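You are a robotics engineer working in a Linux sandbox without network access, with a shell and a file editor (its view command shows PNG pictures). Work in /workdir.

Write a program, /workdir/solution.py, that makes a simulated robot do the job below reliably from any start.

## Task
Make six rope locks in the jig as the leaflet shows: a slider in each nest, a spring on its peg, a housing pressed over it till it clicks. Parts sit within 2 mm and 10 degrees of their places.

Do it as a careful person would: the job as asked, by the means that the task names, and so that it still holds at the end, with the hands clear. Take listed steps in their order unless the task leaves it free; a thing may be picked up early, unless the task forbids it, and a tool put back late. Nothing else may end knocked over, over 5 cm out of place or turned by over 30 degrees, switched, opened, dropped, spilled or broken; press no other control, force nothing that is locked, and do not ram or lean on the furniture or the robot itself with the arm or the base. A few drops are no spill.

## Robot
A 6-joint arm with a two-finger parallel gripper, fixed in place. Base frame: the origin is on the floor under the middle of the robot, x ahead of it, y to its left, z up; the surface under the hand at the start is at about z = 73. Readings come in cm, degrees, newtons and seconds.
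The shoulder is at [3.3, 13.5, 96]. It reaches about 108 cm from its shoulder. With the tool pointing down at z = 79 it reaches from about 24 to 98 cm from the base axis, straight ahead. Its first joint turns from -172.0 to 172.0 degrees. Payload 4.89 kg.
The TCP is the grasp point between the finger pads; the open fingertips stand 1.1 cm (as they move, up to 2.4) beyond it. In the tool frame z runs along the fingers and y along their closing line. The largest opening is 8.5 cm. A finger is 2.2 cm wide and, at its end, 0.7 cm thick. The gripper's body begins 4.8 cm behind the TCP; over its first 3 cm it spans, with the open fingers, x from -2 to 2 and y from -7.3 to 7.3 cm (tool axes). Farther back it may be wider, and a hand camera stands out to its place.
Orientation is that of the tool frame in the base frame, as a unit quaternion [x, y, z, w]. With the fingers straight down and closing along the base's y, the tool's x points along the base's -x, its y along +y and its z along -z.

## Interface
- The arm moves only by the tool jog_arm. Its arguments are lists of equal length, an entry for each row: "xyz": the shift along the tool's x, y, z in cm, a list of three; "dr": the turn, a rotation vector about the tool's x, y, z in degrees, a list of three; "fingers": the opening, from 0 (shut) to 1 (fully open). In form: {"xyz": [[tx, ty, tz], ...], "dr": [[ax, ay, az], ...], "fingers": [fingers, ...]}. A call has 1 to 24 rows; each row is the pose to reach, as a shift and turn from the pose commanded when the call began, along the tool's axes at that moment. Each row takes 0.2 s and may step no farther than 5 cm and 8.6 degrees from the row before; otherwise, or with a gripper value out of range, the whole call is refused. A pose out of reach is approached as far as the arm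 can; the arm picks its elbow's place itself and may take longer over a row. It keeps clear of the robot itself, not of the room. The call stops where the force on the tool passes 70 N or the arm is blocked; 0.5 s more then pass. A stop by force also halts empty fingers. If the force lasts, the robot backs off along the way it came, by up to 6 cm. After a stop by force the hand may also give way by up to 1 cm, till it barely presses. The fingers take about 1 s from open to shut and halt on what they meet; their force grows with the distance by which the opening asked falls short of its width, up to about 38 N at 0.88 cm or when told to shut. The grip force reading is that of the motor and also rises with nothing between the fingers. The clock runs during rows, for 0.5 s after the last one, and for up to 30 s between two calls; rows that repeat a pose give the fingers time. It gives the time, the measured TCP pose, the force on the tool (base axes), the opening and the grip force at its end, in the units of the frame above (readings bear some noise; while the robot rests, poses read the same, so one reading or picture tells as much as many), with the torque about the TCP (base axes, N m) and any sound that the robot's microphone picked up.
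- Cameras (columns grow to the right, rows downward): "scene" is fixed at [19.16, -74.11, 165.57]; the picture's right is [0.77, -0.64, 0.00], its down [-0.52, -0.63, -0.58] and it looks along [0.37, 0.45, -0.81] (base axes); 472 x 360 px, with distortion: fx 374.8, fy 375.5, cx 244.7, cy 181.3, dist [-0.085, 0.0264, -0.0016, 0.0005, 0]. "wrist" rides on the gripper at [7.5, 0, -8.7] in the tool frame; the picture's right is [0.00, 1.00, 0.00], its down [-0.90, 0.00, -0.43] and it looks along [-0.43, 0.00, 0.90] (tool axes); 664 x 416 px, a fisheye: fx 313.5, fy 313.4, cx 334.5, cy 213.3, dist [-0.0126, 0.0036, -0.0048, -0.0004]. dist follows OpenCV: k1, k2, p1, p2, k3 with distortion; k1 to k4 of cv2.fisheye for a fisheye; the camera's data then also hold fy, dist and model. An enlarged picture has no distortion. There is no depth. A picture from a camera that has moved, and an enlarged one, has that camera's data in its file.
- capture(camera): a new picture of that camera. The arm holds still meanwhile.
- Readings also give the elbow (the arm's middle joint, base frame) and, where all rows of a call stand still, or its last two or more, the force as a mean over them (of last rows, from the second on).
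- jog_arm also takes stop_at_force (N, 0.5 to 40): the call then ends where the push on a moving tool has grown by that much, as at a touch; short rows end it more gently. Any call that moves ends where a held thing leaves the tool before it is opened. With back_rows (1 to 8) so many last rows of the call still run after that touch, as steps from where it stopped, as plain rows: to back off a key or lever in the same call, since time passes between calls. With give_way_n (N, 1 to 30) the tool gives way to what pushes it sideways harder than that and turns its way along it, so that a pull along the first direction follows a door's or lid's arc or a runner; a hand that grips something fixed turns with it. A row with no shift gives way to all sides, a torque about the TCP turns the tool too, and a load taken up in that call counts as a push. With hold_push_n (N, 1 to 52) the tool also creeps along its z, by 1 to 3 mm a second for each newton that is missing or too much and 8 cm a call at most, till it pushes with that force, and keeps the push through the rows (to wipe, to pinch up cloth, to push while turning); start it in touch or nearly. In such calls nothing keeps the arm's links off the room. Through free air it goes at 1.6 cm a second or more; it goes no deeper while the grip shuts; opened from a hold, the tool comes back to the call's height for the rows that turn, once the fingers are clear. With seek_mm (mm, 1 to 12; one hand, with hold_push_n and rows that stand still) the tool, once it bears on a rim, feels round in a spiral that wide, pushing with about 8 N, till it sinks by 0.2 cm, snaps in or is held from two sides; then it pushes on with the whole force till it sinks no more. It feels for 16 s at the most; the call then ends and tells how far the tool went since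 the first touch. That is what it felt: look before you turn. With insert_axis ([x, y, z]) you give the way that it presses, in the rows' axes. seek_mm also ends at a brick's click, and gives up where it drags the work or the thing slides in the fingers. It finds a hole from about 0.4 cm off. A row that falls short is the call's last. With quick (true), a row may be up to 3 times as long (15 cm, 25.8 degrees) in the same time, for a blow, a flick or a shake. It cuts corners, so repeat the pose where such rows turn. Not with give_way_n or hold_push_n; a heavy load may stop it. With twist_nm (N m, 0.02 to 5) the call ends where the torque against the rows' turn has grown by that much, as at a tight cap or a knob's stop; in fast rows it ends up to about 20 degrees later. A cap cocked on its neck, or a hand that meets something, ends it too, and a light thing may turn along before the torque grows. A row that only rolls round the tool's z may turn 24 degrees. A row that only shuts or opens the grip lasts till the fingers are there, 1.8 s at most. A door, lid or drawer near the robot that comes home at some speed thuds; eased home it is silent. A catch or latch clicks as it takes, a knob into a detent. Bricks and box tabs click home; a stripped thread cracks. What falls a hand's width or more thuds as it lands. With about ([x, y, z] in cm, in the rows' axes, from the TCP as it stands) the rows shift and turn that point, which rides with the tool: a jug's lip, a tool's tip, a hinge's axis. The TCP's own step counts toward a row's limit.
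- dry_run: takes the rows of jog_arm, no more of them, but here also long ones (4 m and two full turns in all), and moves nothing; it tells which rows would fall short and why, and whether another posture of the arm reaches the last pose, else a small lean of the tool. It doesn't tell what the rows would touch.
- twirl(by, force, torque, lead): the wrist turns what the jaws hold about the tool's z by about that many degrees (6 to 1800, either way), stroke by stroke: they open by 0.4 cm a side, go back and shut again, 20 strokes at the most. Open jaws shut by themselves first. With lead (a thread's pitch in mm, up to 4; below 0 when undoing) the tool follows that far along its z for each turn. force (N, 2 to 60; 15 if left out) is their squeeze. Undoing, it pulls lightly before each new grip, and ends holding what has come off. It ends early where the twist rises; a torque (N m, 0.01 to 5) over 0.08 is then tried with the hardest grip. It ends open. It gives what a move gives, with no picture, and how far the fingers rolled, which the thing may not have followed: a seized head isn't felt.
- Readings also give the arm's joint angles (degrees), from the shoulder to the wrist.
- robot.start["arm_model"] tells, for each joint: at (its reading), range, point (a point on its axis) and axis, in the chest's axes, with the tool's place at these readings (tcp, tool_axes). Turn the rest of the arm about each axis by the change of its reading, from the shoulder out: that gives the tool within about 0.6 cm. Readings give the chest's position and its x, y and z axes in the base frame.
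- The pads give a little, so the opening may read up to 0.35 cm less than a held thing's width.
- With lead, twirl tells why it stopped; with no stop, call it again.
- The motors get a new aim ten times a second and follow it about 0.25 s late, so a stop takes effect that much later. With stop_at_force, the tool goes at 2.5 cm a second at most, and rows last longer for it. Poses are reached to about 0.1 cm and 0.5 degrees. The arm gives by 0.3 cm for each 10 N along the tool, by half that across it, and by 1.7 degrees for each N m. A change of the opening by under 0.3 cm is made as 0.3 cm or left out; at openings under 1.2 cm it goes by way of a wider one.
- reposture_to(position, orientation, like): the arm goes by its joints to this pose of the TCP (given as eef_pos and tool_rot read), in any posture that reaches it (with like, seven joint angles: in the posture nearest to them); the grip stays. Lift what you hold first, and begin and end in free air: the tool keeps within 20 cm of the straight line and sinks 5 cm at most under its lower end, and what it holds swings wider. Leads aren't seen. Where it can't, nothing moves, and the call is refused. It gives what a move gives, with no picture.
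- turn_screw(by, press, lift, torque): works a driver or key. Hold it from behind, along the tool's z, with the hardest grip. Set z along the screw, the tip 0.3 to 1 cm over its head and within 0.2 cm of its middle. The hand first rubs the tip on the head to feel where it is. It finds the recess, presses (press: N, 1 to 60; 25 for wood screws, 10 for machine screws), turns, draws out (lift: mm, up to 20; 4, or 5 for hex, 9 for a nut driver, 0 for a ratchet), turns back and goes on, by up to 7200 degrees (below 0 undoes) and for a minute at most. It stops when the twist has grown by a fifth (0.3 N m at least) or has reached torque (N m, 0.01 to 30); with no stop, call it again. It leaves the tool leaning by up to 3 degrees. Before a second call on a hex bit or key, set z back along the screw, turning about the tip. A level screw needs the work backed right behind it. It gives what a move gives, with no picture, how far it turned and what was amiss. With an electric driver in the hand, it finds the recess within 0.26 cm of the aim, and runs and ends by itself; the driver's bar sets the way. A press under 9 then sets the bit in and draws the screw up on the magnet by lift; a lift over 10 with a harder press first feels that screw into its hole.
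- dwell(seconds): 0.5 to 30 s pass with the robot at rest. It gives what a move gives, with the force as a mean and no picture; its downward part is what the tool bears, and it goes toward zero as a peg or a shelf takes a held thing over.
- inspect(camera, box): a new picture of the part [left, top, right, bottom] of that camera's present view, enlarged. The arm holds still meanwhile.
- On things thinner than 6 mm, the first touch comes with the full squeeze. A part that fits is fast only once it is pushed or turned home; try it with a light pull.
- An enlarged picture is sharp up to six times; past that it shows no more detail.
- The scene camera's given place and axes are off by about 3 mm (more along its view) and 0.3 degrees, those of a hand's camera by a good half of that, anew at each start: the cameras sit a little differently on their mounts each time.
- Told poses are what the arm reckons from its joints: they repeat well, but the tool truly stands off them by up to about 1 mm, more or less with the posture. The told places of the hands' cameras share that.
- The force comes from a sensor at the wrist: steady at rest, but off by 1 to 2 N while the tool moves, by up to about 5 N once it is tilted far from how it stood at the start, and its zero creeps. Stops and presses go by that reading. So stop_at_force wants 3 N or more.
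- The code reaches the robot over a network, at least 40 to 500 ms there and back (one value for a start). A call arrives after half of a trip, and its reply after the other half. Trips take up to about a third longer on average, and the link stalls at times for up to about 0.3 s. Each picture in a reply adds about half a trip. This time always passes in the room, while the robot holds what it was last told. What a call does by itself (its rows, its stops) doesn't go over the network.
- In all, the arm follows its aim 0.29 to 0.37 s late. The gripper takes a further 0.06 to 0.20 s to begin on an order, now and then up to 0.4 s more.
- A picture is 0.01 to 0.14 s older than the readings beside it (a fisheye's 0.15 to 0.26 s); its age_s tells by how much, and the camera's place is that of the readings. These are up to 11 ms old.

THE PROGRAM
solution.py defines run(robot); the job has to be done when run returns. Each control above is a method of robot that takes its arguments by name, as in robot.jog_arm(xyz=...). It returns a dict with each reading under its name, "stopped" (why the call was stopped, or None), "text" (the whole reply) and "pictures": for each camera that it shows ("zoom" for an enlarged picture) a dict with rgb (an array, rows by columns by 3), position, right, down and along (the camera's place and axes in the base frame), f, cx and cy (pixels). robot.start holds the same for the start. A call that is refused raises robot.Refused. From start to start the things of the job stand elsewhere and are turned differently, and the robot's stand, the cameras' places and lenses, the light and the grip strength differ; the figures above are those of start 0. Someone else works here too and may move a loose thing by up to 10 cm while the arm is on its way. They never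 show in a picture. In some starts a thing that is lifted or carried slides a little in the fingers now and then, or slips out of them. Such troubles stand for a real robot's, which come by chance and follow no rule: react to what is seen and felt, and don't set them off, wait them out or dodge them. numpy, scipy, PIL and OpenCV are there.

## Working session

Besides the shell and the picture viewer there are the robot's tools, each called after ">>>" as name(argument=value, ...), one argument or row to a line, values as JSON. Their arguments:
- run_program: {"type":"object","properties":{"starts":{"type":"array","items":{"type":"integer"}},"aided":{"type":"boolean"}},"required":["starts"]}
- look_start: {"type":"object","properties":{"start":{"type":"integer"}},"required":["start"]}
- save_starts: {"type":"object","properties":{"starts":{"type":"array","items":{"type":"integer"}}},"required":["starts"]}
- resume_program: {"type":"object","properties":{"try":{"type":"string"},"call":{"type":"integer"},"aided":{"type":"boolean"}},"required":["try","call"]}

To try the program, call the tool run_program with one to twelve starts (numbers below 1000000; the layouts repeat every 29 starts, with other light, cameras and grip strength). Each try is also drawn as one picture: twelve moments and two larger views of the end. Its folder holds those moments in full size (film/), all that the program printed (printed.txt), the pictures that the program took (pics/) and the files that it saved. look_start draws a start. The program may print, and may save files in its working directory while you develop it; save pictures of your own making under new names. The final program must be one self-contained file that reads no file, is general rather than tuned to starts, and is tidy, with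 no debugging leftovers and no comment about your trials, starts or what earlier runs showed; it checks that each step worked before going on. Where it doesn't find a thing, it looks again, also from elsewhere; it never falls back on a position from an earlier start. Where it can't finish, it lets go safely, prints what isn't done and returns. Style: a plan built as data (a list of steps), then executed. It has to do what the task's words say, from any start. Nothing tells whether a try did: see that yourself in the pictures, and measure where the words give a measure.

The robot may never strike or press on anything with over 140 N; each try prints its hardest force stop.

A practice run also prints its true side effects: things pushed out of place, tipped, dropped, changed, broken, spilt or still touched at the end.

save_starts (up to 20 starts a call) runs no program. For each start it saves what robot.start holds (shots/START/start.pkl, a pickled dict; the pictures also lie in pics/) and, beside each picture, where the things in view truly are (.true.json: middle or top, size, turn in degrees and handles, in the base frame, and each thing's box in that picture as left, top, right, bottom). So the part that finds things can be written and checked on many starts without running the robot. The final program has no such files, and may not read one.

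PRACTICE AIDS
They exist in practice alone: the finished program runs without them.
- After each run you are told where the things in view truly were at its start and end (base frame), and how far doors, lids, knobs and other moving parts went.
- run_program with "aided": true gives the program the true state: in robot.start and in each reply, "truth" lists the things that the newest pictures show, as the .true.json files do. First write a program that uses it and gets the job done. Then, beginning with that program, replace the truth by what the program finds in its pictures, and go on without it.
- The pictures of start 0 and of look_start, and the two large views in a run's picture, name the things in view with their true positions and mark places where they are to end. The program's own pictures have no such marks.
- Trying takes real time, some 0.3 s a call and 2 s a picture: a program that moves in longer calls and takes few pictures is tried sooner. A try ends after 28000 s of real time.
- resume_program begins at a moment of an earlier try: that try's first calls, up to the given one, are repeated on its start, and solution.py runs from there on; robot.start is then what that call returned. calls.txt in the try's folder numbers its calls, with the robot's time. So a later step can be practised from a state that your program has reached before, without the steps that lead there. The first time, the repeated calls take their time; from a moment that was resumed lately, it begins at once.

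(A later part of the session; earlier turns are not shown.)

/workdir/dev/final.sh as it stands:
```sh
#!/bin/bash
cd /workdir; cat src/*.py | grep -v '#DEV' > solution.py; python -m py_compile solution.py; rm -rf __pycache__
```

```bash
cd /workdir && cat src/30_arm.py src/50_planner.py
```

```text
# ---------------------------------------------------------------- the arm

FULL_OPENING = 8.53


def tip_length(opening):
    """How far the fingertips stand beyond the TCP; the fingers swing on links."""
    return 2.46 - 5.7 + np.sqrt(5.7 ** 2 - (opening / 2 - 0.6) ** 2)


def finger_boxes(opening):
    """The fingers as boxes (low corner, high corner) in the tool frame."""
    tip, inner = tip_length(opening), opening / 2
    right = [((-1.1, inner, tip - 3.8), (1.1, inner + 0.8, tip)),
             ((-1.1, inner + 0.5, tip - 3.8), (1.1, inner + 1.4, tip - 1.2)),
             ((-2.0, inner + 0.5, tip - 6.2), (2.0, inner + 3.2, tip - 3.7)),
             ((-2.0, 0.9, -8.0), (2.0, min(7.3, inner + 5.4), tip - 4.9))]
    return right + [((lo[0], -hi[1], lo[2]), (hi[0], -lo[1], hi[2])) for lo, hi in right]


BODY_BOXES = [((-3.8, -3.8, -22.0), (3.8, 3.8, -7.8)), ((-6.2, -2.2, -15.0), (-3.8, 2.2, -9.0)),
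              ((3.8, -1.8, -12.0), (9.7, 1.8, -7.0))]


def box_points(low, high, spacing):
    axes = [np.linspace(a, b, int(np.ceil((b - a) / spacing)) + 1) for a, b in zip(low, high)]
    points = np.stack(np.meshgrid(*axes), -1).reshape(-1, 3)
    return points[(np.isclose(points, low) | np.isclose(points, high)).any(1)]


@lru_cache
def hand_points(opening):
    """Points on the slim ends of the fingers, and on the bulkier rest of the hand with its camera."""
    boxes = finger_boxes(opening)
    return (np.vstack([box_points(*box, 0.3) for box in boxes[0:2] + boxes[4:6]]),
            np.vstack([box_points(*box, 1.3) for box in boxes[2:4] + boxes[6:8] + BODY_BOXES]))


WRIST_UNDERSIDE = np.array([(x, y, -np.sqrt(36 - x * x - y * y))
                            for x, y in itertools.product(np.linspace(-6, 6, 10), repeat=2) if x * x + y * y < 36])


class Kinematics:
    """Reach and posture of the arm, from the joint axes that the robot reports.

    A posture is (first joint, reach of the wrist, TCP height, wrist pitch, wrist swing, tool roll).
    `denied` lists poses that the arm has failed to take.
    """
    ROLL_LIMIT, SWING_LIMIT = 170.0, 70.0
    NEAREST_BY_FIRST_JOINT = (30, 45, 75, 90, 105, 120), (19.5, 28, 30, 32, 36, 42)

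    def __init__(self, start):
        model = start["arm_model"]
        point, axis = np.array(model["point"]) + start["chest position"], np.array(model["axis"])
        tcp = np.array(model["tcp"]) + start["chest position"]
        side = axis[1]

        def in_plane(v):
            return np.linalg.norm(v - (v @ side) * side)
        self.base = np.r_[point[0][:2], point[1][2]]
        self.offset = (point[5] - self.base) @ side
        self.span = in_plane(point[3] - point[1]) + in_plane(point[4] - point[3])
        self.hand = abs((tcp - point[5]) @ axis[6])
        self.link = abs((tcp - point[5]) @ axis[5])
        self.denied = []

    def posture(self, pose):
        x, z = pose[:3, 0], pose[:3, 2]
        centre = pose[:3, 3] - self.hand * z - self.base
        first = heading(centre) - np.degrees(np.arcsin(min(1.0, self.offset / np.linalg.norm(centre[:2]))))
        out, side = level(first), level(first + 90)
        link = unit(np.cross(z, side))
        return np.array([first, (centre - self.link * link) @ out, pose[2, 3],
                         np.degrees(np.arctan2(link[2], link @ out)), np.degrees(np.arcsin(np.clip(z @ side, -1, 1))),
                         np.degrees(np.arctan2(np.cross(-link, x) @ z, -link @ x))])

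    def pose(self, posture):
        first, reach, height, pitch, swing, roll = posture
        axes = (turn("z", first) @ turn("y", -pitch) @ turn("x", swing) @ turn("y", 180))[:3, :3]
        origin = self.base + reach * level(first) + self.offset * level(first + 90) + axes @ [-self.link, 0, self.hand]
        return frame(axes @ turn("z", roll)[:3, :3], np.r_[origin[:2], height])

    def wrist(self, pose):
        """The middles of the three wrist housings."""
        z = pose[:3, 2]
        side = level(self.posture(pose)[0] + 90)
        centre = pose[:3, 3] - self.hand * z
        knuckle = centre - self.link * unit(np.cross(z, side))
        return np.array([centre, knuckle, knuckle - self.offset * side])

    def _margins(self, pose):
        """How much farther the arm could stretch, draw in, roll and swing, and its distance from denied poses."""
        first, reach, _, pitch, swing, roll = self.posture(pose)
        rise = self.wrist(pose)[1][2] - self.base[2]
        nearest = max(29 if rise < -7 else 27 if pitch < -20 else 0, np.interp(first, *self.NEAREST_BY_FIRST_JOINT))
        return [self.span - 0.25 - np.hypot(reach, rise), reach - nearest,
                (self.ROLL_LIMIT - abs(roll)) / 10, (self.SWING_LIMIT - abs(swing)) / 10,
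                *(np.divide(gap(pose, other), (4, 20)).max() - 1 for other in self.denied)]

    def spare(self, pose):
        """How far the pose lies within the arm's limits, roughly in cm; negative where the arm cannot take it."""
        return min(self._margins(pose))

    def lifted(self, pose, height):
        """The pose with its TCP at least that high, drawn in as far as the arm's length demands."""
        if pose[2, 3] >= height:
            return pose
        posture = self.posture(pose)
        posture[2] = height
        while self._margins(self.pose(posture))[0] < 0 and posture[1] > 40:
            posture[1] -= 1
        return self.pose(posture)

    def sweep(self, start, goal):
        """Poses along a way from start to goal that the joints can follow."""
        a, b = self.posture(start), self.posture(goal)
        count = int(max(gap(start, goal)[0] / 3, abs(b - a)[[0, 3, 4, 5]].max() / 6)) + 1
        return [self.pose(a + (b - a) * k / count) for k in range(1, count)] + [goal]


class Arm:
    """Moves the tool to poses in the base frame and takes pictures with the hand's camera."""

    def __init__(self, robot):
        self.robot, self.kinematics = robot, Kinematics(robot.start)
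        self.clicked = False
        self._read(robot.start)
        self.aim, self.opening = self.pose, FULL_OPENING
        self.lens = robot.start["pictures"]["wrist"]
        self.mount = inverse(self.pose) @ camera_pose(self.lens)
        self.correction = np.eye(4)

    def _read(self, reply):
        self.reply = reply
        self.pose = frame(Rotation.from_quat(reply["tool_rot"]).as_matrix(), reply["eef_pos"])
        self.width, self.force = reply["grip_width"], np.array(reply["contact_force"])
        self.clicked |= any(sound in reply["text"].lower() for sound in ("snap", "click"))

    def _send(self, poses, openings, **options):
        """Run the rows; the reason why they were cut short, or None."""
        steps = [inverse(self.aim) @ pose for pose in poses]
        self._read(self.robot.jog_arm(
            xyz=[step[:3, 3].tolist() for step in steps],
            dr=[Rotation.from_matrix(step[:3, :3]).as_rotvec(degrees=True).tolist() for step in steps],
            fingers=[float(np.clip(opening / FULL_OPENING, 0, 1)) for opening in openings], **options))
        self.opening = openings[-1]
        distance, angle = gap(poses[-1], self.pose)
        if self.reply["stopped"]:
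            self.aim = self.pose
        elif np.linalg.norm(self.force) > 4:
            self.aim = poses[-1]
        else:
            self.aim = blend(poses[-1], self.pose, 0.25 if distance < 0.2 and angle < 0.8 else 1.0)
        return self.reply["stopped"]

    def follow(self, poses, opening=None, pace=4.0, **options):
        """Go through the poses at `pace` cm a row at most, then rest; tells why it stopped short."""
        rows, last = [], self.aim
        for pose in poses:
            distance, angle = gap(last, pose)
            count = int(max(distance / pace, angle / 7.5)) + 1
            rows += [blend(last, pose, k / count) for k in range(1, count + 1)]
            last = pose
        opening = self.opening if opening is None else opening
        for chunk in np.array_split(np.array(rows), (len(rows) + 22) // 23):
            stopped = self._send([*chunk, chunk[-1]], [opening] * (len(chunk) + 1), **options)
            distance, angle = gap(chunk[-1], self.pose)
            if not stopped and (distance > 1 + 0.06 * np.linalg.norm(self.force) or angle > 5):
                stopped, self.aim = "the pose is out of reach", self.pose
                if np.linalg.norm(self.force) < 8:
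                    self.kinematics.denied.append(chunk[-1])
            if stopped:
                return stopped
        return None

    def grip(self, opening):
        self._send([self.aim], [opening])

    def look(self, point, half, blinds=()):
        """A picture of what lies within `half` cm of the point."""
        camera, lens = self.pose @ self.mount, self.lens
        local = place(inverse(camera), point)
        angle = np.arctan2(np.linalg.norm(local[:2]), local[2])
        bent = angle * (1 + sum(k * angle ** (2 * n + 2) for n, k in enumerate(lens["dist"])))
        middle = np.array([lens["cx"], lens["cy"]]) + lens["f"] * bent * unit(local[:2])
        radius = lens["f"] * np.arctan2(half, np.linalg.norm(local))
        size = lens["rgb"].shape[1::-1]
        box = np.r_[np.clip(middle - radius, 0, np.array(size) - 20), np.clip(middle + radius, 20, size)]
        picture = self.robot.inspect(camera="wrist", box=[int(v) for v in box])["pictures"]["zoom"]
        tool = camera_pose(picture) @ inverse(self.mount)
        fingers = [place(tool, box_points(np.array(low) - 0.03, np.array(high) + 0.03, 99))
                   for low, high in finger_boxes(self.width)]
        return View(picture, self.correction, fingers + list(blinds))


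# ---------------------------------------------------------------- grasps and ways

STANDOFF = 5.0
DETOUR = 10.0
BITE = {SLIDER: 1.2, SPRING: 0.7, HOUSING: 1.3}
PARKING = sorted(itertools.product(range(-32, 33, 4), range(-27, -10, 4)),
                 key=lambda spot: np.hypot(spot[0], 2 * (spot[1] + 13)))


def thickness(shape):
    return round(2 * shape.half[2], 2)


def top_hold(shape):
    """The part's pose in the tool frame when it is held from above, ready to be fitted."""
    depth = tip_length(thickness(shape)) - BITE[shape] + shape.half[1]
    return shift(z=depth) @ turn("z", 90 if shape is SPRING else 0) @ turn("x", -90)


def tool_axes(closing, tilt):
    """The tool pointing down, then tilted about its closing line; the camera is on top for a positive tilt."""
    down = unit(closing * closing[2] - UP)
    return frame(np.column_stack([np.cross(closing, down), closing, down])) @ turn("y", tilt)


@dataclass
class Grasp:
    """The tool's pose as the fingers close, the part's pose in the tool frame, and how and where to set it down."""
    tool: np.ndarray
    hold: np.ndarray
    width: float
    opening: float
    attitude: np.ndarray
    goal: np.ndarray = None

    @property
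    def standoff(self):
        return self.tool @ shift(z=-STANDOFF)


@dataclass(frozen=True)
class Margin:
    """Room kept round the fingers (in cells) and under the hand, and the share of a face that counts for a grip."""
    cells: int
    headroom: float
    core: float


AMPLE, SCANT, BARE = Margin(2, 0.8, 0.5), Margin(1, 0.2, 0.75), Margin(0, 0.2, 0.75)


class Planner:
    """Chooses poses and ways for the hand among the bench's fixtures and the given parts."""

    def __init__(self, bench, arm, parts, failed):
        self.bench, self.arm, self.kinematics, self.failed = bench, arm, arm.kinematics, failed
        heights = bench.heights(parts)
        *self.widened, self.coarse = (cv2.dilate(heights, np.ones((2 * cells + 1,) * 2)) for cells in (0, 1, 2, 7))
        self.ceiling = np.maximum(self.coarse, 3.0)

    # ---- room

    def _bulk_clearance(self, heights, tool, opening):
        wrist = (self.kinematics.wrist(tool)[:, None] + WRIST_UNDERSIDE).reshape(-1, 3)
        return self.bench.clearance(heights, np.vstack([place(tool, hand_points(round(opening, 1))[1]), wrist])).min()

    def roomy(self, tool, opening, margin=AMPLE):
        """Whether the arm reaches the pose with room for all but the fingers' ends."""
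        return self.kinematics.spare(tool) > 0 and self._bulk_clearance(self.coarse, tool, opening) > margin.headroom

    def admits(self, tool, width, opening, margin=AMPLE):
        """Whether the hand can come in along its fingers, work them between the two openings and rise."""
        heights = self.widened[margin.cells]
        stations = [(tool, width), (tool, opening)] + [(tool @ shift(z=-back), opening) for back in (1, 2.5)]
        return (all(self.bench.clearance(heights, place(pose, hand_points(round(at, 1))[0])).min() > 0.07
                    for pose, at in stations)
                and all(self.roomy(pose, opening, margin)
                        for pose in (tool, tool @ shift(z=-STANDOFF), raised(tool, 3))))

    def admits_fitting(self, shape, seat):
        """Whether a part can be brought down onto its seat and let go there."""
        over_nest = place(raised(seat, NEST_TOP - PLATE + 0.1), shape.cloud[::5])
        return (self.admits(seat @ inverse(top_hold(shape)), thickness(shape), thickness(shape) + 1.0)
                and (shape is not SLIDER or self.bench.clearance(self.widened[AMPLE.cells], over_nest).min() > 0))

    def _leg(self, start, goal, opening, load):
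        """The lowest way over everything between two poses, within the arm's limits or back toward them, or None."""
        ends = np.vstack([hand_points(round(opening, 1))[0][::5], load])
        for height in self.bench.table + np.array([6, 7, 8, 9, 10, 12, 15, 19, 24, 30, 38]):
            up, over = (self.kinematics.lifted(pose, height) for pose in (start, goal))
            poses = [up] + self.kinematics.sweep(up, over)
            spares = itertools.pairwise(map(self.kinematics.spare, [start] + poses))
            if (all(after > min(before - 0.02, -0.2) for before, after in spares)
                    and all(self.bench.clearance(self.ceiling, place(pose, ends)).min() > 1.0
                            and self._bulk_clearance(self.ceiling, pose, opening) > 1.5 for pose in poses)):
                return poses + [goal]
        return None

    def way(self, goal, opening, load):
        """Poses that lead to the goal, by way of an easy posture if need be; `load` is what the tool holds."""
        direct = self._leg(self.arm.aim, goal, opening, load)
        if direct:
            return direct
        first, *_, roll = self.kinematics.posture(goal)
        easy = self.kinematics.pose([first, 40, self.bench.table + 25, 0, 0, roll])
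        legs = self._leg(self.arm.aim, easy, opening, load), self._leg(easy, goal, opening, load)
        if not all(legs):
            raise Setback("there is no free way")
        return legs[0] + legs[1]

    def vantage(self, point, distance, bearing=0.0, tilts=(0, 10, 20, 30, 45, -10, -25)):
        """A pose whose camera sees the point from that far; the bearing counts from the arm's own direction."""
        facing = heading(point - self.kinematics.base) + bearing
        ends = hand_points(round(FULL_OPENING, 1))[0][::5]
        for tilt, slant, stretch in itertools.product(tilts, (20, 10), (1.0, 1.25, 1.5)):
            axes = (turn("z", facing) @ turn("y", 180 - tilt))[:3, :3]
            ray = level(facing) * np.sin(np.radians(slant + tilt)) - UP * np.cos(np.radians(slant + tilt))
            pose = frame(axes, point - ray * distance * stretch - axes @ self.arm.mount[:3, 3])
            if (self.kinematics.spare(pose) > 0.5 and self._bulk_clearance(self.coarse, pose, FULL_OPENING) > 3
                    and self.bench.clearance(self.ceiling, place(pose, ends)).min() > 2):
                return pose
        return None

    # ---- grasps

    def _effort(self, tool):
        """A cost for turning the hand and for repeating a grasp that has failed."""
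        repeats = sum(same_pose(tool, old, 2.5, 20) for old in self.failed)
        return 0.004 * gap(tool, self.arm.aim)[1] + 6 * repeats

    def top_grasp(self, part):
        """A grasp from straight above with which an upright part can be fitted, or None."""
        hold, width = top_hold(part.shape), thickness(part.shape)
        yaws = range(0, 360, 15 if part.shape is SPRING else 180)
        tools = [part.pose @ turn("y", yaw) @ inverse(hold) for yaw in yaws]
        for play, tool in itertools.product((1.2, 0.8), sorted(tools, key=self._effort) if part.upright else ()):
            if self._effort(tool) < 12 and self.admits(tool, width, width + play):
                return Grasp(tool, hold, width, width + play, STANDING)
        return None

    @staticmethod
    def _closings(part):
        """Closing lines in the part's frame, each with the pose into which the jaws turn the part, and a cost."""
        x, y, z = np.eye(3)
        twists = [(part.pose @ turn("y" if part.standing else "z", twist), 0.15 * abs(twist))
                  for twist in (0, 12, -12, 24, -24, 36, -36)]
        if part.shape is SPRING and part.standing:
            return [(x, part.pose @ turn("y", yaw), 0) for yaw in range(0, 180, 12)]
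        if part.shape is SPRING:
            return ([(x, pose @ turn("z", yaw), cost) for pose, cost in twists for yaw in (0, 180)]
                    + [(y, pose, cost + DETOUR) for pose, cost in twists[:5]])
        if part.standing:
            return [(line, pose, cost + extra) for pose, cost in twists[:5] for line, extra in ((z, 0), (x, 1.5))]
        return [(z, part.pose, 0)] + [(level(angle), part.pose, 0 if angle == 0 else 1.5 if angle == 90 else 2.5)
                                      for angle in range(0, 180, 15)]

    def _attitudes(self, part):
        """Tool directions for moving a part, each with the attitude in which it can then be set down."""
        endings = [(STANDING, 0)] + ([] if part.upright else [(FLAT, DETOUR), (turn("y", 180), DETOUR)])
        endings += [(UPSIDE_DOWN, 2 * DETOUR)] if -0.999 < part.pose[2, 1] < -0.1 else []
        for (line, pose, cost), side in itertools.product(self._closings(part), (1, -1)):
            closing = side * pose[:3, :3] @ line
            for tilt in (0, 6, -6, 15, -15, 25, -25, 35, -35, 45, 55, 62) if abs(closing[2]) < 0.45 else ():
                axes = tool_axes(closing, tilt)
                for attitude, detour in endings:
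                    there = attitude[:3, :3] @ pose[:3, :3].T @ axes[:3, :3]
                    if abs(there[2, 1]) < 0.1 and there[2, 2] < -0.45 and there[2, 0] > -0.62:
                        yield pose, axes, attitude, cost + detour + 3 * abs(closing[2]) + 0.02 * abs(tilt)

    def _bites(self, part, pose, axes, attitude, margin):
        """Places for the pads on the part, for one direction of the tool, with a cost for each."""
        shape, turning = part.shape, axes[:3, :3]
        cloud = (shape.cloud @ pose[:3, :3].T) @ turning
        low, high = cloud[:, 1].min(), cloud[:, 1].max()
        patches = cloud[cloud[:, 1] > high - 0.015], cloud[cloud[:, 1] < low + 0.015]
        cores = [margin.core * patch + (1 - margin.core) * patch.mean(0) for patch in patches]
        extent = 2 * abs((shape.hull @ part.pose[:3, :3].T) @ turning[:, 1] - (low + high) / 2).max()
        tip, middle = tip_length(high - low), turning[:, 1] * (low + high) / 2
        corners = np.array([(x, y * (at / 2 + 0.8), tip_length(at))
                            for x in (-1.1, 1.1) for y in (-1, 1) for at in (high - low, extent + 1.0)])
        rise = shape.bottom(pose) - pose[2, 3] - (corners @ turning.T)[:, 2].min()
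        upward = unit(UP - turning[:, 1] * turning[2, 1])
        across = np.cross(turning[:, 1], upward)
        for height, aside in itertools.product((0.12, 0.25, 0.5, 0.9, 1.4, 1.9), np.arange(-1.8, 1.81, 0.15)):
            origin = middle + across * (aside - tip * across @ turning[:, 2])
            origin = origin + upward * (rise + height - origin[2]) / upward[2]
            on_pads = [core - origin @ turning for core in cores]
            bite = min((np.minimum(tip - on_pad[:, 2], 1.1 - abs(on_pad[:, 0])) for on_pad in on_pads), key=np.max)
            tool = frame(turning, pose[:3, 3] + origin)
            hold = inverse(tool) @ pose
            spare = place(attitude @ inverse(hold), corners)[:, 2].min() - shape.bottom(attitude)
            if bite.max() > 0.1 and spare > 0.1:
                cost = (0.4 * (height < 0.2) + 0.5 * (spare < 0.22) + 0.1 * abs(aside)
                        + 12 * max(0, 0.3 - bite.max()) - 8 * np.clip(bite, 0, 0.5).mean())
                for play, extra in ((1.0, 0), (0.65, 1.5)):
                    yield cost + extra, Grasp(tool, hold, high - low, extent + play, attitude)

    def _best_grasp(self, part, most, margin):
        ranked = []
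        for pose, axes, attitude, cost in self._attitudes(part):
            rough = shift(*part.centre) @ axes @ shift(z=-2.0)
            if cost < most and self.roomy(raised(rough, 0.5), 3.0, margin):
                ranked.append((cost + self._effort(rough), pose, axes, attitude))
        ranked.sort(key=lambda entry: entry[0])
        best, least = None, np.inf
        for cost, pose, axes, attitude in ranked:
            if cost - 4 > least:
                break
            bites = sorted(self._bites(part, pose, axes, attitude, margin), key=lambda entry: entry[0])
            for extra, grasp in bites[:60]:
                if cost + extra < least and self.admits(grasp.tool, grasp.width, grasp.opening, margin):
                    grasp.goal = self.parking(part.shape, grasp)
                    if grasp.goal is not None:
                        best, least = grasp, cost + extra
                    break
        return best

    def raising_grasp(self, part):
        """A grasp that sets the part upright on a free spot, or None."""
        return self._best_grasp(part, DETOUR - 1, AMPLE)

    def moving_grasp(self, part):
        """A grasp that takes the part to a free spot, upright if it can be done, or None."""
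        return self._best_grasp(part, np.inf, AMPLE)

    def cramped_grasp(self, part):
        """As `moving_grasp`, but for want of room with less and less margin round the fingers."""
        grasps = (self._best_grasp(part, np.inf, margin) for margin in (AMPLE, SCANT, BARE))
        return next(filter(None, grasps), None)

    def parking(self, shape, grasp):
        """A pose on a free spot where the held part can be set down, and taken again as its next step needs."""
        attitude, origin = grasp.attitude, grasp.tool @ grasp.hold
        disc = np.vstack([np.c_[circle(0, 0, radius), np.zeros(40)] for radius in (0.1, 1.3, 2.6, 3.8)])
        upright = attitude[2, 1] > 0.9
        follow_up = self.top_grasp if upright else self.moving_grasp if attitude is UPSIDE_DOWN else self.raising_grasp
        for spot in PARKING:
            ground = self.bench.jig @ shift(*spot, -shape.bottom(attitude))
            if self.bench.clearance(self.coarse, place(self.bench.jig @ shift(*spot), disc)).min() < -0.1:
                continue
            goals = [ground @ turn("z", yaw) @ attitude for yaw in range(0, 360, 30)]
            for goal in sorted(goals, key=lambda pose: abs(self.kinematics.posture(pose @ inverse(grasp.hold))[5])):
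                if ((upright or not same_pose(goal, origin, 2, 20))
                        and self.admits(raised(goal @ inverse(grasp.hold), 0.1), grasp.width, grasp.opening)
                        and follow_up(Part(shape, goal))):
                    return goal
        return None

    # ---- shoves

    def _openness(self, point):
        """Up to what radius nothing stands higher than the ground at the point."""
        floor = point - UP * self.bench.clearance(self.bench.ground, point)
        blocked = (radius for radius in np.arange(0, 3.0, 0.4) if self.bench.clearance(
            self.widened[0], floor + np.c_[circle(0, 0, radius), np.zeros(40)]).min() < -0.1)
        return next(blocked, 3.0)

    def shove(self, part):
        """The first and last pose of shut fingers that push a hemmed-in part toward free ground, or None."""
        hull, ranked = place(part.pose, part.shape.hull) - part.centre, []
        for bearing, length in itertools.product(range(0, 360, 5), (1.5, 3, 5, 8, 11, 14)):
            way = self.bench.jig[:3, :3] @ level(bearing)
            gain = self._openness(part.centre + length * way) - self._openness(part.centre)
            if gain > 0 and self.bench.clearance(self.widened[0], np.linspace(0, length * way) + part.centre).min() > 0:
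                ranked.append((0.1 * length - gain, length, way))
        heights = np.arange(hull[:, 2].min() + 0.15, hull[:, 2].max() - 0.25, 0.6)
        facings = ((90, 1.1, 0.8), (-90, 1.1, 0.8), (0, 0.7, 1.1), (180, 0.7, 1.1))
        asides = (0, 0.3, -0.3, 0.6, -0.6, 1, -1)
        for margin, (_, length, way) in itertools.product((SCANT, BARE), sorted(ranked, key=lambda entry: entry[0])):
            for height, (roll, half_width, half_depth), aside in itertools.product(heights, facings, asides):
                tip = part.centre + height * UP + aside * half_width * np.cross(UP, way)
                tip += way * ((hull @ way).min() - half_depth - 0.3)
                first = shift(*tip) @ turn("z", heading(way) + roll) @ turn("y", 180) @ shift(z=-tip_length(0))
                stations = [shift(*way * run) @ first for run in np.linspace(0, length + 0.3, 12)]
                if (not any(same_pose(first, old, 0.5, 20) for old in self.failed)
                        and all(self.admits(station, 0.0, 0.0, margin) for station in stations)):
                    return first, stations[-1]
        return None
```

```bash
cd /workdir && bash dev/final.sh && python dev/lint.py && cp solution.py dev/final_v9.py
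```

```text
once: []
undefined: set()
2027 lines []
```

>>> run_program(
  starts=[112,113,102,103,104],
)

```text
start 112: the program ran to its end; ended at 1068 s after 489 calls; force stops 0; side effects: none; picture: runs/048_start112/film.png
truly, at the start (base frame, cm): rope lock slider middle [71.8, -37.0, 74.3], turned 165.0 degrees; rope lock spring middle [73.0, -51.5, 74.0], turned -16.0 degrees; rope lock slider middle [44.4, -69.9, 74.3], turned 121.0 degrees; rope lock spring middle [45.8, -54.3, 74.0], turned -170.0 degrees; rope lock slider middle [71.4, -65.9, 74.3], turned -120.0 degrees; rope lock spring middle [61.3, -66.8, 74.1], turned -25.0 degrees; rope lock slider middle [72.7, -55.6, 74.3], turned -34.0 degrees; rope lock spring middle [45.8, -37.8, 74.0], turned 152.0 degrees; rope lock slider middle [55.6, -55.7, 75.5], turned -165.0 degrees; rope lock spring middle [60.7, -69.0, 74.0], turned -75.0 degrees; rope lock slider middle [56.1, -72.5, 74.3], turned -65.0 degrees; rope lock spring middle [66.2, -73.3, 74.0], turned 88.0 degrees; rope lock housing middle [69.6, -31.4, 73.6], turned 164.0 degrees; rope lock housing middle [68.4, -23.9, 73.6], turned -124.0 degrees; rope lock housing middle [43.8, -32.9, 73.6], turned 25.0 degrees; rope lock housing middle [52.7, -29.6, 74.6], turned -95.0 degrees
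truly, at the end (base frame, cm): rope lock spring middle [60.8, -22.6, 76.4], turned -169.0 degrees; rope lock slider middle [55.2, -22.7, 75.3], turned -90.0 degrees; rope lock slider middle [60.8, -22.7, 75.3], turned -90.0 degrees; rope lock spring middle [55.2, -22.7, 76.4], turned 127.0 degrees; rope lock housing middle [55.2, -35.5, 76.3], turned 90.0 degrees; rope lock housing middle [55.2, -22.7, 76.3], turned 90.0 degrees; rope lock housing middle [60.8, -29.0, 76.3], turned -90.0 degrees; rope lock housing middle [60.8, -35.4, 76.3], turned 90.0 degrees; rope lock housing middle [60.8, -22.6, 76.3], turned -90.0 degrees; rope lock housing middle [55.2, -29.1, 76.3], turned -90.0 degrees; housing rack middle [58.0, -6.5, 73.9], turned -90.0 degrees; slider rack middle [58.0, -52.7, 73.9], turned -89.0 degrees; rope lock leaflet middle [85.5, -31.2, 86.3], turned -90.0 degrees; spring rack middle [58.0, -64.0, 73.9], turned -90.0 degrees
Six rope locks are assembled.

start 113: the program ran to its end; ended at 1253 s after 562 calls; force stops 0; side effects: none; picture: runs/048_start113/film.png
truly, at the start (base frame, cm): rope lock slider middle [70.7, -58.7, 74.3], turned -5.0 degrees; rope lock spring middle [50.2, -67.1, 74.0], turned -17.0 degrees; rope lock slider middle [72.6, -32.4, 74.3], turned -64.0 degrees; rope lock spring middle [51.2, -42.2, 73.3], turned 103.0 degrees; rope lock slider middle [78.7, -63.5, 74.3], turned 28.0 degrees; rope lock spring middle [53.0, -72.3, 74.0], turned 107.0 degrees; rope lock slider middle [53.7, -41.4, 73.3], turned 133.0 degrees; rope lock spring middle [58.9, -72.2, 74.0], turned 160.0 degrees; rope lock slider middle [67.0, -25.1, 75.3], turned -158.0 degrees; rope lock slider middle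 [65.9, -71.8, 74.3], turned -50.0 degrees; rope lock housing middle [44.2, -30.4, 73.6], turned -38.0 degrees; rope lock housing middle [50.1, -38.1, 73.6], turned 88.0 degrees; rope lock housing middle [57.7, -24.6, 74.6], turned 71.0 degrees; rope lock housing middle [56.9, 4.1, 73.6], turned -71.0 degrees; rope lock housing middle [45.1, -18.8, 73.6], turned 100.0 degrees; rope lock housing middle [74.6, -2.7, 73.6], turned 60.0 degrees
truly, at the end (base frame, cm): rope lock slider middle [65.8, -22.5, 75.3], turned -90.0 degrees; rope lock spring middle [65.8, -22.5, 76.4], turned -17.0 degrees; rope lock spring middle [60.2, -22.6, 76.4], turned 126.0 degrees; rope lock slider middle [60.2, -22.5, 75.3], turned 90.0 degrees; rope lock housing middle [65.8, -29.0, 76.3], turned 90.0 degrees; rope lock housing middle [60.2, -35.3, 76.3], turned 90.0 degrees; rope lock housing middle [65.8, -35.4, 76.3], turned -90.0 degrees; rope lock housing middle [60.2, -22.5, 76.3], turned -90.0 degrees; rope lock housing middle [65.8, -22.5, 76.3], turned 90.0 degrees; rope lock housing middle [60.2, -29.0, 76.3], turned 91.0 degrees; housing rack middle [63.0, -6.5, 73.9], turned -90.0 degrees; slider rack middle [60.8, -51.8, 73.9], turned -91.0 degrees; rope lock leaflet middle [90.5, -29.8, 86.3], turned -91.0 degrees; spring rack middle [63.0, -64.0, 73.9], turned -90.0 degrees
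fit slider 6: the slider is not as it was seen before
Six rope locks are assembled.

start 102: the program ran to its end; ended at 1027 s after 491 calls; force stops 0; side effects: none; picture: runs/048_start102/film.png
truly, at the start (base frame, cm): rope lock slider middle [60.6, -31.7, 74.3], turned -96.0 degrees; rope lock slider middle [75.1, -70.8, 74.3], turned 54.0 degrees; rope lock spring middle [67.9, -32.1, 75.0], turned -22.0 degrees; rope lock slider middle [57.0, -54.7, 74.3], turned -78.0 degrees; rope lock spring middle [54.6, -36.6, 74.0], turned 176.0 degrees; rope lock slider middle [60.1, -70.3, 74.3], turned 83.0 degrees; rope lock slider middle [51.8, -31.8, 74.3], turned 71.0 degrees; rope lock spring middle [83.5, -67.1, 74.0], turned 97.0 degrees; rope lock slider middle [55.3, -39.6, 74.3], turned 177.0 degrees; rope lock spring middle [67.0, -42.1, 74.0], turned -110.0 degrees; rope lock housing middle [56.5, 0.7, 73.6], turned -86.0 degrees; rope lock housing middle [76.7, -26.4, 73.6], turned 67.0 degrees; rope lock housing middle [73.0, -29.1, 74.6], turned -92.0 degrees; rope lock housing middle [65.9, -14.7, 74.2], turned 66.0 degrees; rope lock housing middle [44.0, -17.9, 73.6], turned -31.0 degrees; rope lock housing middle [74.2, -39.9, 74.4], turned -138.0 degrees
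truly, at the end (base frame, cm): rope lock slider middle [65.2, -22.6, 75.3], turned -90.0 degrees; rope lock spring middle [70.8, -22.7, 76.4], turned 175.0 degrees; rope lock slider middle [70.8, -22.7, 75.3], turned 90.0 degrees; rope lock spring middle [65.2, -22.6, 76.4], turned 107.0 degrees; rope lock housing middle [65.2, -29.0, 76.3], turned -90.0 degrees; rope lock housing middle [70.8, -29.1, 76.3], turned -90.0 degrees; rope lock housing middle [70.8, -22.7, 76.3], turned 90.0 degrees; rope lock housing middle [65.2, -22.6, 76.3], turned 90.0 degrees; rope lock housing middle [65.2, -35.5, 76.3], turned -90.0 degrees; rope lock housing middle [70.8, -35.3, 76.3], turned -90.0 degrees; rope lock leaflet middle [91.6, -29.6, 86.3], turned -86.0 degrees; housing rack middle [68.0, -6.5, 73.9], turned -90.0 degrees; slider rack middle [68.0, -51.5, 73.9], turned -90.0 degrees; spring rack middle [68.0, -64.0, 73.9], turned -90.0 degrees
fit housing 6: the housing is not as it was seen before
Six rope locks are assembled.

start 103: the program ran to its end; ended at 1222 s after 503 calls; force stops 0; side effects: none; picture: runs/048_start103/film.png
truly, at the start (base frame, cm): rope lock slider middle [45.0, -48.3, 74.3], turned -36.0 degrees; rope lock spring middle [45.0, -68.4, 74.0], turned -91.0 degrees; rope lock slider middle [67.4, -69.9, 74.3], turned -88.0 degrees; rope lock spring middle [71.3, -71.8, 74.0], turned -163.0 degrees; rope lock slider middle [63.2, -20.9, 75.3], turned -47.0 degrees; rope lock spring middle [48.1, -59.4, 74.0], turned -14.0 degrees; rope lock slider middle [47.8, -31.7, 74.3], turned 81.0 degrees; rope lock spring middle [40.1, -45.0, 74.0], turned 38.0 degrees; rope lock slider middle [71.7, -50.5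, 74.3], turned -108.0 degrees; rope lock spring middle [54.2, -71.2, 74.0], turned -98.0 degrees; rope lock slider middle [68.6, -43.2, 74.3], turned 42.0 degrees; rope lock spring middle [52.1, -62.3, 75.2], turned -165.0 degrees; rope lock housing middle [69.1, -25.7, 73.6], turned 70.0 degrees; rope lock housing middle [52.7, 10.5, 73.6], turned 164.0 degrees; rope lock housing middle [40.3, -1.4, 73.6], turned -7.0 degrees; rope lock housing middle [45.6, -13.8, 73.6], turned 16.0 degrees
truly, at the end (base frame, cm): rope lock slider middle [55.2, -22.6, 75.3], turned -90.0 degrees; rope lock spring middle [55.3, -22.6, 76.4], turned -145.0 degrees; rope lock slider middle [60.8, -22.6, 75.3], turned -90.0 degrees; rope lock spring middle [60.8, -22.5, 76.4], turned -164.0 degrees; rope lock housing middle [55.2, -29.1, 76.3], turned 90.0 degrees; rope lock housing middle [55.2, -35.4, 76.3], turned -90.0 degrees; rope lock housing middle [60.8, -22.6, 76.3], turned -90.0 degrees; rope lock housing middle [60.8, -29.0, 76.3], turned -90.0 degrees; rope lock housing middle [55.2, -22.6, 76.3], turned 90.0 degrees; rope lock housing middle [60.8, -35.4, 76.3], turned 90.0 degrees; housing rack middle [58.0, -6.5, 73.9], turned -90.0 degrees; slider rack middle [58.0, -51.5, 73.9], turned -90.0 degrees; rope lock leaflet middle [84.7, -28.4, 86.3], turned -90.0 degrees; spring rack middle [58.0, -64.0, 73.9], turned -90.0 degrees
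fit spring 2: the move ended early: stopped in row 8: the held thing left the tool; the commanded pose is now the measured one
fit housing 6: the move ended early: stopped in row 7: the held thing left the tool; the commanded pose is now the measured one
Six rope locks are assembled.

start 104: the program ran to its end; ended at 1336 s after 588 calls; force stops 0; side effects: none; picture: runs/048_start104/film.png
truly, at the start (base frame, cm): rope lock slider middle [71.5, -23.1, 74.3], turned -170.0 degrees; rope lock slider middle [59.2, -69.7, 74.3], turned 113.0 degrees; rope lock slider middle [52.2, -35.3, 74.3], turned -170.0 degrees; rope lock slider middle [47.1, -41.5, 74.3], turned 80.0 degrees; rope lock slider middle [59.3, -52.2, 75.5], turned -43.0 degrees; rope lock slider middle [72.7, -35.2, 74.3], turned -38.0 degrees; rope lock spring middle [49.8, -62.3, 74.0], turned -173.0 degrees; rope lock housing middle [70.2, -14.8, 73.6], turned -67.0 degrees; rope lock housing middle [77.2, -11.1, 73.6], turned 178.0 degrees; rope lock housing middle [44.9, -16.5, 73.6], turned 27.0 degrees; rope lock housing middle [73.3, -29.1, 73.6], turned 119.0 degrees; rope lock housing middle [76.4, -20.4, 73.6], turned -43.0 degrees; rope lock housing middle [58.6, -10.4, 74.2], turned -15.0 degrees; slider rack middle [62.1, -50.4, 73.9], turned -87.0 degrees
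truly, at the end (base frame, cm): rope lock slider middle [65.8, -29.0, 75.3], turned -90.0 degrees; rope lock spring middle [60.3, -22.6, 76.4], turned 56.0 degrees; rope lock slider middle [60.2, -22.6, 75.3], turned 90.0 degrees; rope lock slider middle [65.8, -22.5, 75.3], turned -90.0 degrees; rope lock spring middle [65.8, -22.5, 76.4], turned 149.0 degrees; rope lock slider middle [65.8, -35.3, 75.3], turned -90.0 degrees; rope lock housing middle [65.8, -22.5, 76.3], turned -90.0 degrees; rope lock housing middle [60.2, -22.6, 76.3], turned 90.0 degrees; rope lock housing middle [65.8, -35.3, 76.3], turned -90.0 degrees; rope lock housing middle [65.8, -29.0, 76.3], turned -90.0 degrees; rope lock housing middle [60.2, -35.4, 76.3], turned 90.0 degrees; rope lock housing middle [60.2, -28.9, 76.3], turned -90.0 degrees; slider rack middle [62.1, -50.4, 73.9], turned -87.0 degrees; housing rack middle [61.8, -2.1, 73.9], turned -84.0 degrees; rope lock leaflet middle [90.9, -29.6, 86.3], turned -91.0 degrees; spring rack middle [64.9, -62.6, 73.9], turned -84.0 degrees
fit slider 2: the slider has slid in the fingers
fit spring 1: the move ended early: stopped in row 11: the held thing left the tool; the commanded pose is now the measured one
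fit spring 2: the move ended early: stopped in row 6: the held thing left the tool; the commanded pose is now the measured one
fit housing 5: the move ended early: stopped in row 8: the held thing left the tool; the commanded pose is now the measured one
Six rope locks are assembled.
```

View /workdir/runs/048_start104/film.png

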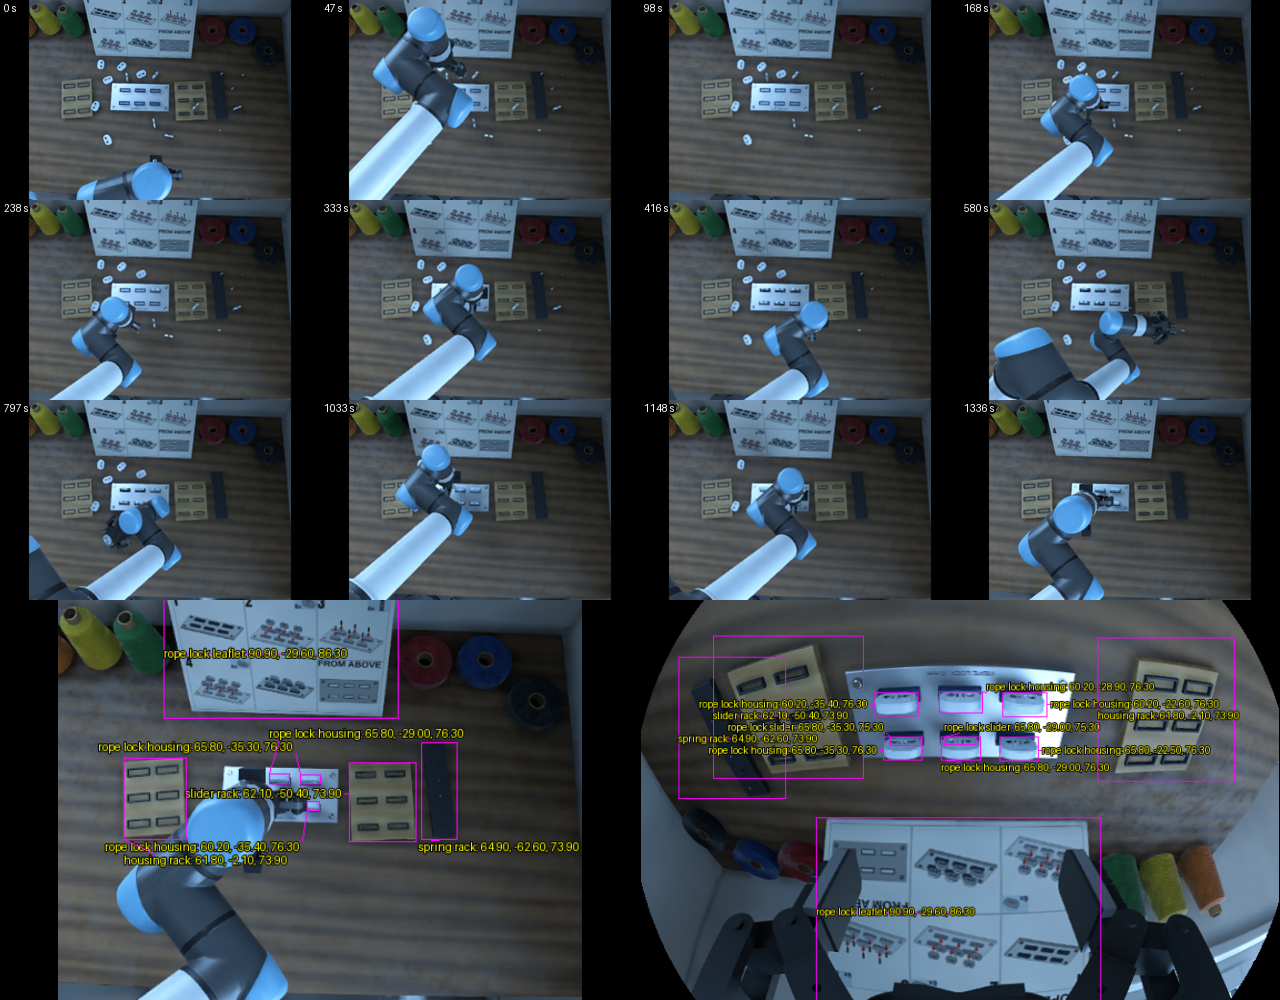

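>>> run_program(
  starts=[105,106,107,108,109],
)

```text
start 105: the program ran to its end; ended at 1038 s after 497 calls; force stops 0; side effects: none; picture: runs/049_start105/film.png
truly, at the start (base frame, cm): rope lock slider middle [74.7, -71.4, 74.3], turned 82.0 degrees; rope lock slider middle [77.1, -64.5, 74.3], turned -130.0 degrees; rope lock slider middle [49.9, -45.4, 74.3], turned 72.0 degrees; rope lock slider middle [71.9, -43.3, 74.3], turned 45.0 degrees; rope lock slider middle [53.1, -41.1, 74.3], turned 95.0 degrees; rope lock slider middle [46.9, -35.3, 74.3], turned 26.0 degrees; rope lock housing middle [73.8, -6.0, 73.6], turned 30.0 degrees; rope lock housing middle [52.1, -22.9, 73.6], turned 156.0 degrees; rope lock housing middle [44.6, -23.5, 73.6], turned 119.0 degrees; rope lock housing middle [74.9, -23.5, 73.6], turned -16.0 degrees; rope lock housing middle [63.3, -7.0, 74.8], turned 79.0 degrees; rope lock housing middle [75.3, -14.8, 73.6], turned -46.0 degrees; slider rack middle [63.0, -51.5, 73.9], turned -90.0 degrees; spring rack middle [63.0, -64.0, 73.9], turned -90.0 degrees
truly, at the end (base frame, cm): rope lock slider middle [60.2, -22.6, 75.3], turned -90.0 degrees; rope lock spring middle [60.2, -22.6, 76.4], turned 126.0 degrees; rope lock slider middle [65.8, -35.5, 75.3], turned -90.0 degrees; rope lock spring middle [65.8, -22.6, 76.4], turned 63.0 degrees; rope lock slider middle [65.8, -22.6, 75.3], turned 90.0 degrees; rope lock housing middle [60.2, -22.6, 76.3], turned 90.0 degrees; rope lock housing middle [60.2, -35.4, 76.3], turned 90.0 degrees; rope lock housing middle [65.8, -29.0, 76.3], turned -90.0 degrees; rope lock housing middle [65.8, -35.5, 76.3], turned -90.0 degrees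; rope lock housing middle [60.2, -29.1, 76.3], turned -90.0 degrees; rope lock housing middle [65.8, -22.6, 76.3], turned -90.0 degrees; housing rack middle [60.8, -6.4, 73.9], turned -94.0 degrees; slider rack middle [63.0, -51.5, 73.9], turned -90.0 degrees; rope lock leaflet middle [89.6, -26.5, 86.3], turned -89.0 degrees; spring rack middle [63.0, -64.0, 73.9], turned -90.0 degrees
Six rope locks are assembled.

start 106: the program ran to its end; ended at 1176 s after 536 calls; force stops 0; side effects: none; picture: runs/049_start106/film.png
truly, at the start (base frame, cm): rope lock slider middle [74.9, -75.3, 74.3], turned -138.0 degrees; rope lock spring middle [57.4, -51.7, 74.0], turned 78.0 degrees; rope lock slider middle [53.3, -50.5, 74.3], turned -6.0 degrees; rope lock spring middle [58.7, -43.3, 74.0], turned 148.0 degrees; rope lock slider middle [84.1, -59.5, 74.3], turned 147.0 degrees; rope lock slider middle [58.7, -77.5, 74.3], turned 89.0 degrees; rope lock slider middle [63.7, -64.8, 73.3], turned 17.0 degrees; rope lock slider middle [51.3, -42.4, 74.3], turned 58.0 degrees; rope lock spring middle [52.7, -64.0, 74.0], turned 93.0 degrees; rope lock housing middle [76.1, -5.9, 73.6], turned -8.0 degrees; rope lock housing middle [67.6, -40.6, 74.6], turned -77.0 degrees; rope lock housing middle [82.1, -40.5, 73.6], turned 1.0 degrees; rope lock housing middle [62.2, -36.3, 74.6], turned 60.0 degrees; rope lock housing middle [68.3, -12.3, 74.3], turned -75.0 degrees; rope lock housing middle [74.3, 2.3, 73.6], turned 53.0 degrees; housing rack middle [59.3, -10.6, 73.9], turned -100.0 degrees
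truly, at the end (base frame, cm): rope lock slider middle [70.8, -27.6, 75.3], turned 90.0 degrees; rope lock spring middle [70.8, -27.6, 76.4], turned 129.0 degrees; rope lock slider middle [65.2, -27.5, 75.3], turned 90.0 degrees; rope lock slider middle [70.8, -40.4, 75.3], turned -90.0 degrees; rope lock spring middle [65.2, -27.6, 76.4], turned 93.0 degrees; rope lock housing middle [70.8, -27.6, 76.3], turned -90.0 degrees; rope lock housing middle [70.8, -40.4, 76.3], turned 90.0 degrees; rope lock housing middle [65.2, -27.6, 76.3], turned 90.0 degrees; rope lock housing middle [65.2, -34.1, 76.3], turned -90.0 degrees; rope lock housing middle [70.8, -34.0, 76.3], turned 90.0 degrees; rope lock housing middle [65.2, -40.5, 76.3], turned -90.0 degrees; slider rack middle [68.0, -55.6, 73.9], turned -85.0 degrees; housing rack middle [59.3, -10.6, 73.9], turned -100.0 degrees; rope lock leaflet middle [96.1, -34.2, 86.3], turned -89.0 degrees; spring rack middle [68.0, -69.0, 73.9], turned -90.0 degrees
Six rope locks are assembled.

start 107: the program ran to its end; ended at 1325 s after 609 calls; force stops 0; side effects: none; picture: runs/049_start107/film.png
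truly, at the start (base frame, cm): rope lock slider middle [75.1, -58.6, 74.3], turned -174.0 degrees; rope lock slider middle [70.0, -69.9, 74.3], turned 152.0 degrees; rope lock spring middle [51.5, -51.4, 74.0], turned 139.0 degrees; rope lock slider middle [55.4, -59.3, 74.3], turned -90.0 degrees; rope lock spring middle [51.1, -59.0, 74.0], turned -27.0 degrees; rope lock slider middle [76.8, -22.3, 74.3], turned 62.0 degrees; rope lock slider middle [63.2, -58.0, 74.3], turned -89.0 degrees; rope lock spring middle [83.1, -67.2, 74.0], turned -51.0 degrees; rope lock slider middle [80.1, -40.1, 74.3], turned 160.0 degrees; rope lock housing middle [77.7, -35.9, 73.6], turned 0.0 degrees; rope lock housing middle [44.8, -19.2, 73.6], turned -152.0 degrees; rope lock housing middle [51.7, -7.8, 73.6], turned 161.0 degrees; rope lock housing middle [74.4, -17.6, 74.3], turned 43.0 degrees; rope lock housing middle [72.8, -10.3, 74.4], turned -36.0 degrees; rope lock housing middle [60.9, -27.2, 74.2], turned -13.0 degrees; housing rack middle [73.2, -2.9, 73.9], turned -84.0 degrees
truly, at the end (base frame, cm): rope lock slider middle [65.2, -22.6, 75.3], turned 90.0 degrees; rope lock spring middle [70.8, -22.7, 76.4], turned 10.0 degrees; rope lock spring middle [65.2, -22.5, 76.4], turned -106.0 degrees; rope lock slider middle [70.8, -22.7, 75.3], turned -90.0 degrees; rope lock housing middle [70.8, -29.0, 76.3], turned -90.0 degrees; rope lock housing middle [65.2, -22.6, 76.3], turned 90.0 degrees; rope lock housing middle [70.8, -22.7, 76.3], turned -90.0 degrees; rope lock housing middle [65.2, -29.0, 76.3], turned 90.0 degrees; rope lock housing middle [65.2, -35.4, 76.3], turned 90.0 degrees; rope lock housing middle [70.8, -35.5, 76.3], turned 90.0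 degrees; slider rack middle [71.9, -51.0, 73.9], turned -90.0 degrees; rope lock leaflet middle [93.8, -30.6, 86.3], turned -91.0 degrees; housing rack middle [73.2, -2.9, 73.9], turned -84.0 degrees; spring rack middle [68.0, -64.0, 73.9], turned -90.0 degrees
fit spring 3: the move ended early: stopped in row 8: the held thing left the tool; the commanded pose is now the measured one
fit spring 6: the fingers did not close on the spring
fit housing 3: the move ended early: stopped in row 7: the held thing left the tool; the commanded pose is now the measured one
fit housing 3: the move ended early: stopped in row 16: the held thing left the tool; the commanded pose is now the measured one
fit housing 6: the housing has slid in the fingers
Six rope locks are assembled.

start 108: the program ran to its end; ended at 1282 s after 544 calls; force stops 0; side effects: none; picture: runs/049_start108/film.png
truly, at the start (base frame, cm): rope lock slider middle [53.7, 50.2, 74.3], turned 138.0 degrees; rope lock slider middle [76.6, 77.8, 74.3], turned 37.0 degrees; rope lock slider middle [37.5, 80.3, 74.3], turned -11.0 degrees; rope lock slider middle [37.7, 57.5, 74.3], turned -107.0 degrees; rope lock slider middle [25.5, 68.4, 75.3], turned -172.0 degrees; rope lock slider middle [76.4, 55.8, 74.3], turned -179.0 degrees; rope lock housing middle [23.2, 78.7, 73.6], turned 91.0 degrees; rope lock housing middle [0.0, 81.1, 73.6], turned -51.0 degrees; rope lock housing middle [30.4, 55.6, 73.6], turned -158.0 degrees; rope lock housing middle [8.0, 87.4, 73.6], turned -68.0 degrees; rope lock housing middle [11.5, 73.4, 74.6], turned 120.0 degrees; rope lock housing middle [29.3, 79.1, 73.6], turned -140.0 degrees; housing rack middle [6.4, 65.2, 73.9],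 turned -7.0 degrees
truly, at the end (base frame, cm): rope lock slider middle [27.7, 65.2, 75.3], turned 0.0 degrees; rope lock spring middle [27.7, 70.8, 76.4], turned 93.0 degrees; rope lock slider middle [27.6, 70.8, 75.3], turned -180.0 degrees; rope lock spring middle [27.7, 65.2, 76.4], turned 75.0 degrees; rope lock housing middle [27.6, 70.8, 76.3], turned -180.0 degrees; rope lock housing middle [40.4, 70.8, 76.3], turned -180.0 degrees; rope lock housing middle [40.3, 65.2, 76.3], turned 0.0 degrees; rope lock housing middle [27.7, 65.2, 76.3], turned 0.0 degrees; rope lock housing middle [34.1, 65.2, 76.3], turned 0.0 degrees; rope lock housing middle [34.1, 70.8, 76.3], turned 180.0 degrees; slider rack middle [56.5, 68.0, 73.9], turned 0.0 degrees; rope lock leaflet middle [34.2, 95.4, 86.3], turned 2.0 degrees; housing rack middle [6.4, 65.2, 73.9], turned -7.0 degrees; spring rack middle [69.0, 68.0, 73.9], turned 0.0 degrees
fit slider 6: there is no way to take the slider
Six rope locks are assembled.

start 109: the program ran to its end; ended at 1137 s after 508 calls; force stops 0; side effects: none; picture: runs/049_start109/film.png
truly, at the start (base frame, cm): rope lock slider middle [80.6, -64.0, 74.3], turned 59.0 degrees; rope lock slider middle [70.2, -48.8, 74.3], turned 5.0 degrees; rope lock slider middle [68.1, -73.2, 74.3], turned 2.0 degrees; rope lock slider middle [57.5, -31.7, 74.3], turned 121.0 degrees; rope lock slider middle [64.7, -25.7, 74.3], turned 108.0 degrees; rope lock slider middle [73.2, -51.4, 75.5], turned -99.0 degrees; rope lock housing middle [57.0, -24.5, 73.6], turned 170.0 degrees; rope lock housing middle [85.8, -41.4, 73.6], turned 113.0 degrees; rope lock housing middle [89.7, -5.6, 73.6], turned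 16.0 degrees; rope lock housing middle [55.0, -38.9, 73.6], turned 133.0 degrees; rope lock housing middle [63.4, -32.1, 73.6], turned -5.0 degrees; rope lock housing middle [86.8, -30.6, 73.6], turned 14.0 degrees
truly, at the end (base frame, cm): rope lock spring middle [70.2, -27.6, 76.4], turned -89.0 degrees; rope lock slider middle [70.2, -27.6, 75.3], turned 90.0 degrees; rope lock slider middle [75.8, -27.5, 75.3], turned 90.0 degrees; rope lock spring middle [75.8, -27.5, 76.4], turned -108.0 degrees; rope lock slider middle [75.8, -34.1, 75.3], turned -90.0 degrees; rope lock housing middle [75.8, -34.1, 76.3], turned 90.0 degrees; rope lock housing middle [70.2, -33.9, 76.3], turned -90.0 degrees; rope lock housing middle [70.2, -27.6, 76.3], turned -90.0 degrees; rope lock housing middle [75.8, -40.4, 76.3], turned 90.0 degrees; rope lock housing middle [70.2, -40.4, 76.3], turned -90.0 degrees; rope lock housing middle [75.8, -27.5, 76.3], turned 90.0 degrees; housing rack middle [73.0, -11.5, 73.9], turned -90.0 degrees; slider rack middle [71.3, -57.4, 73.9], turned -94.0 degrees; rope lock leaflet middle [101.0, -32.9, 86.3], turned -90.0 degrees; spring rack middle [73.0, -69.0, 73.9], turned -90.0 degrees
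Six rope locks are assembled.
```

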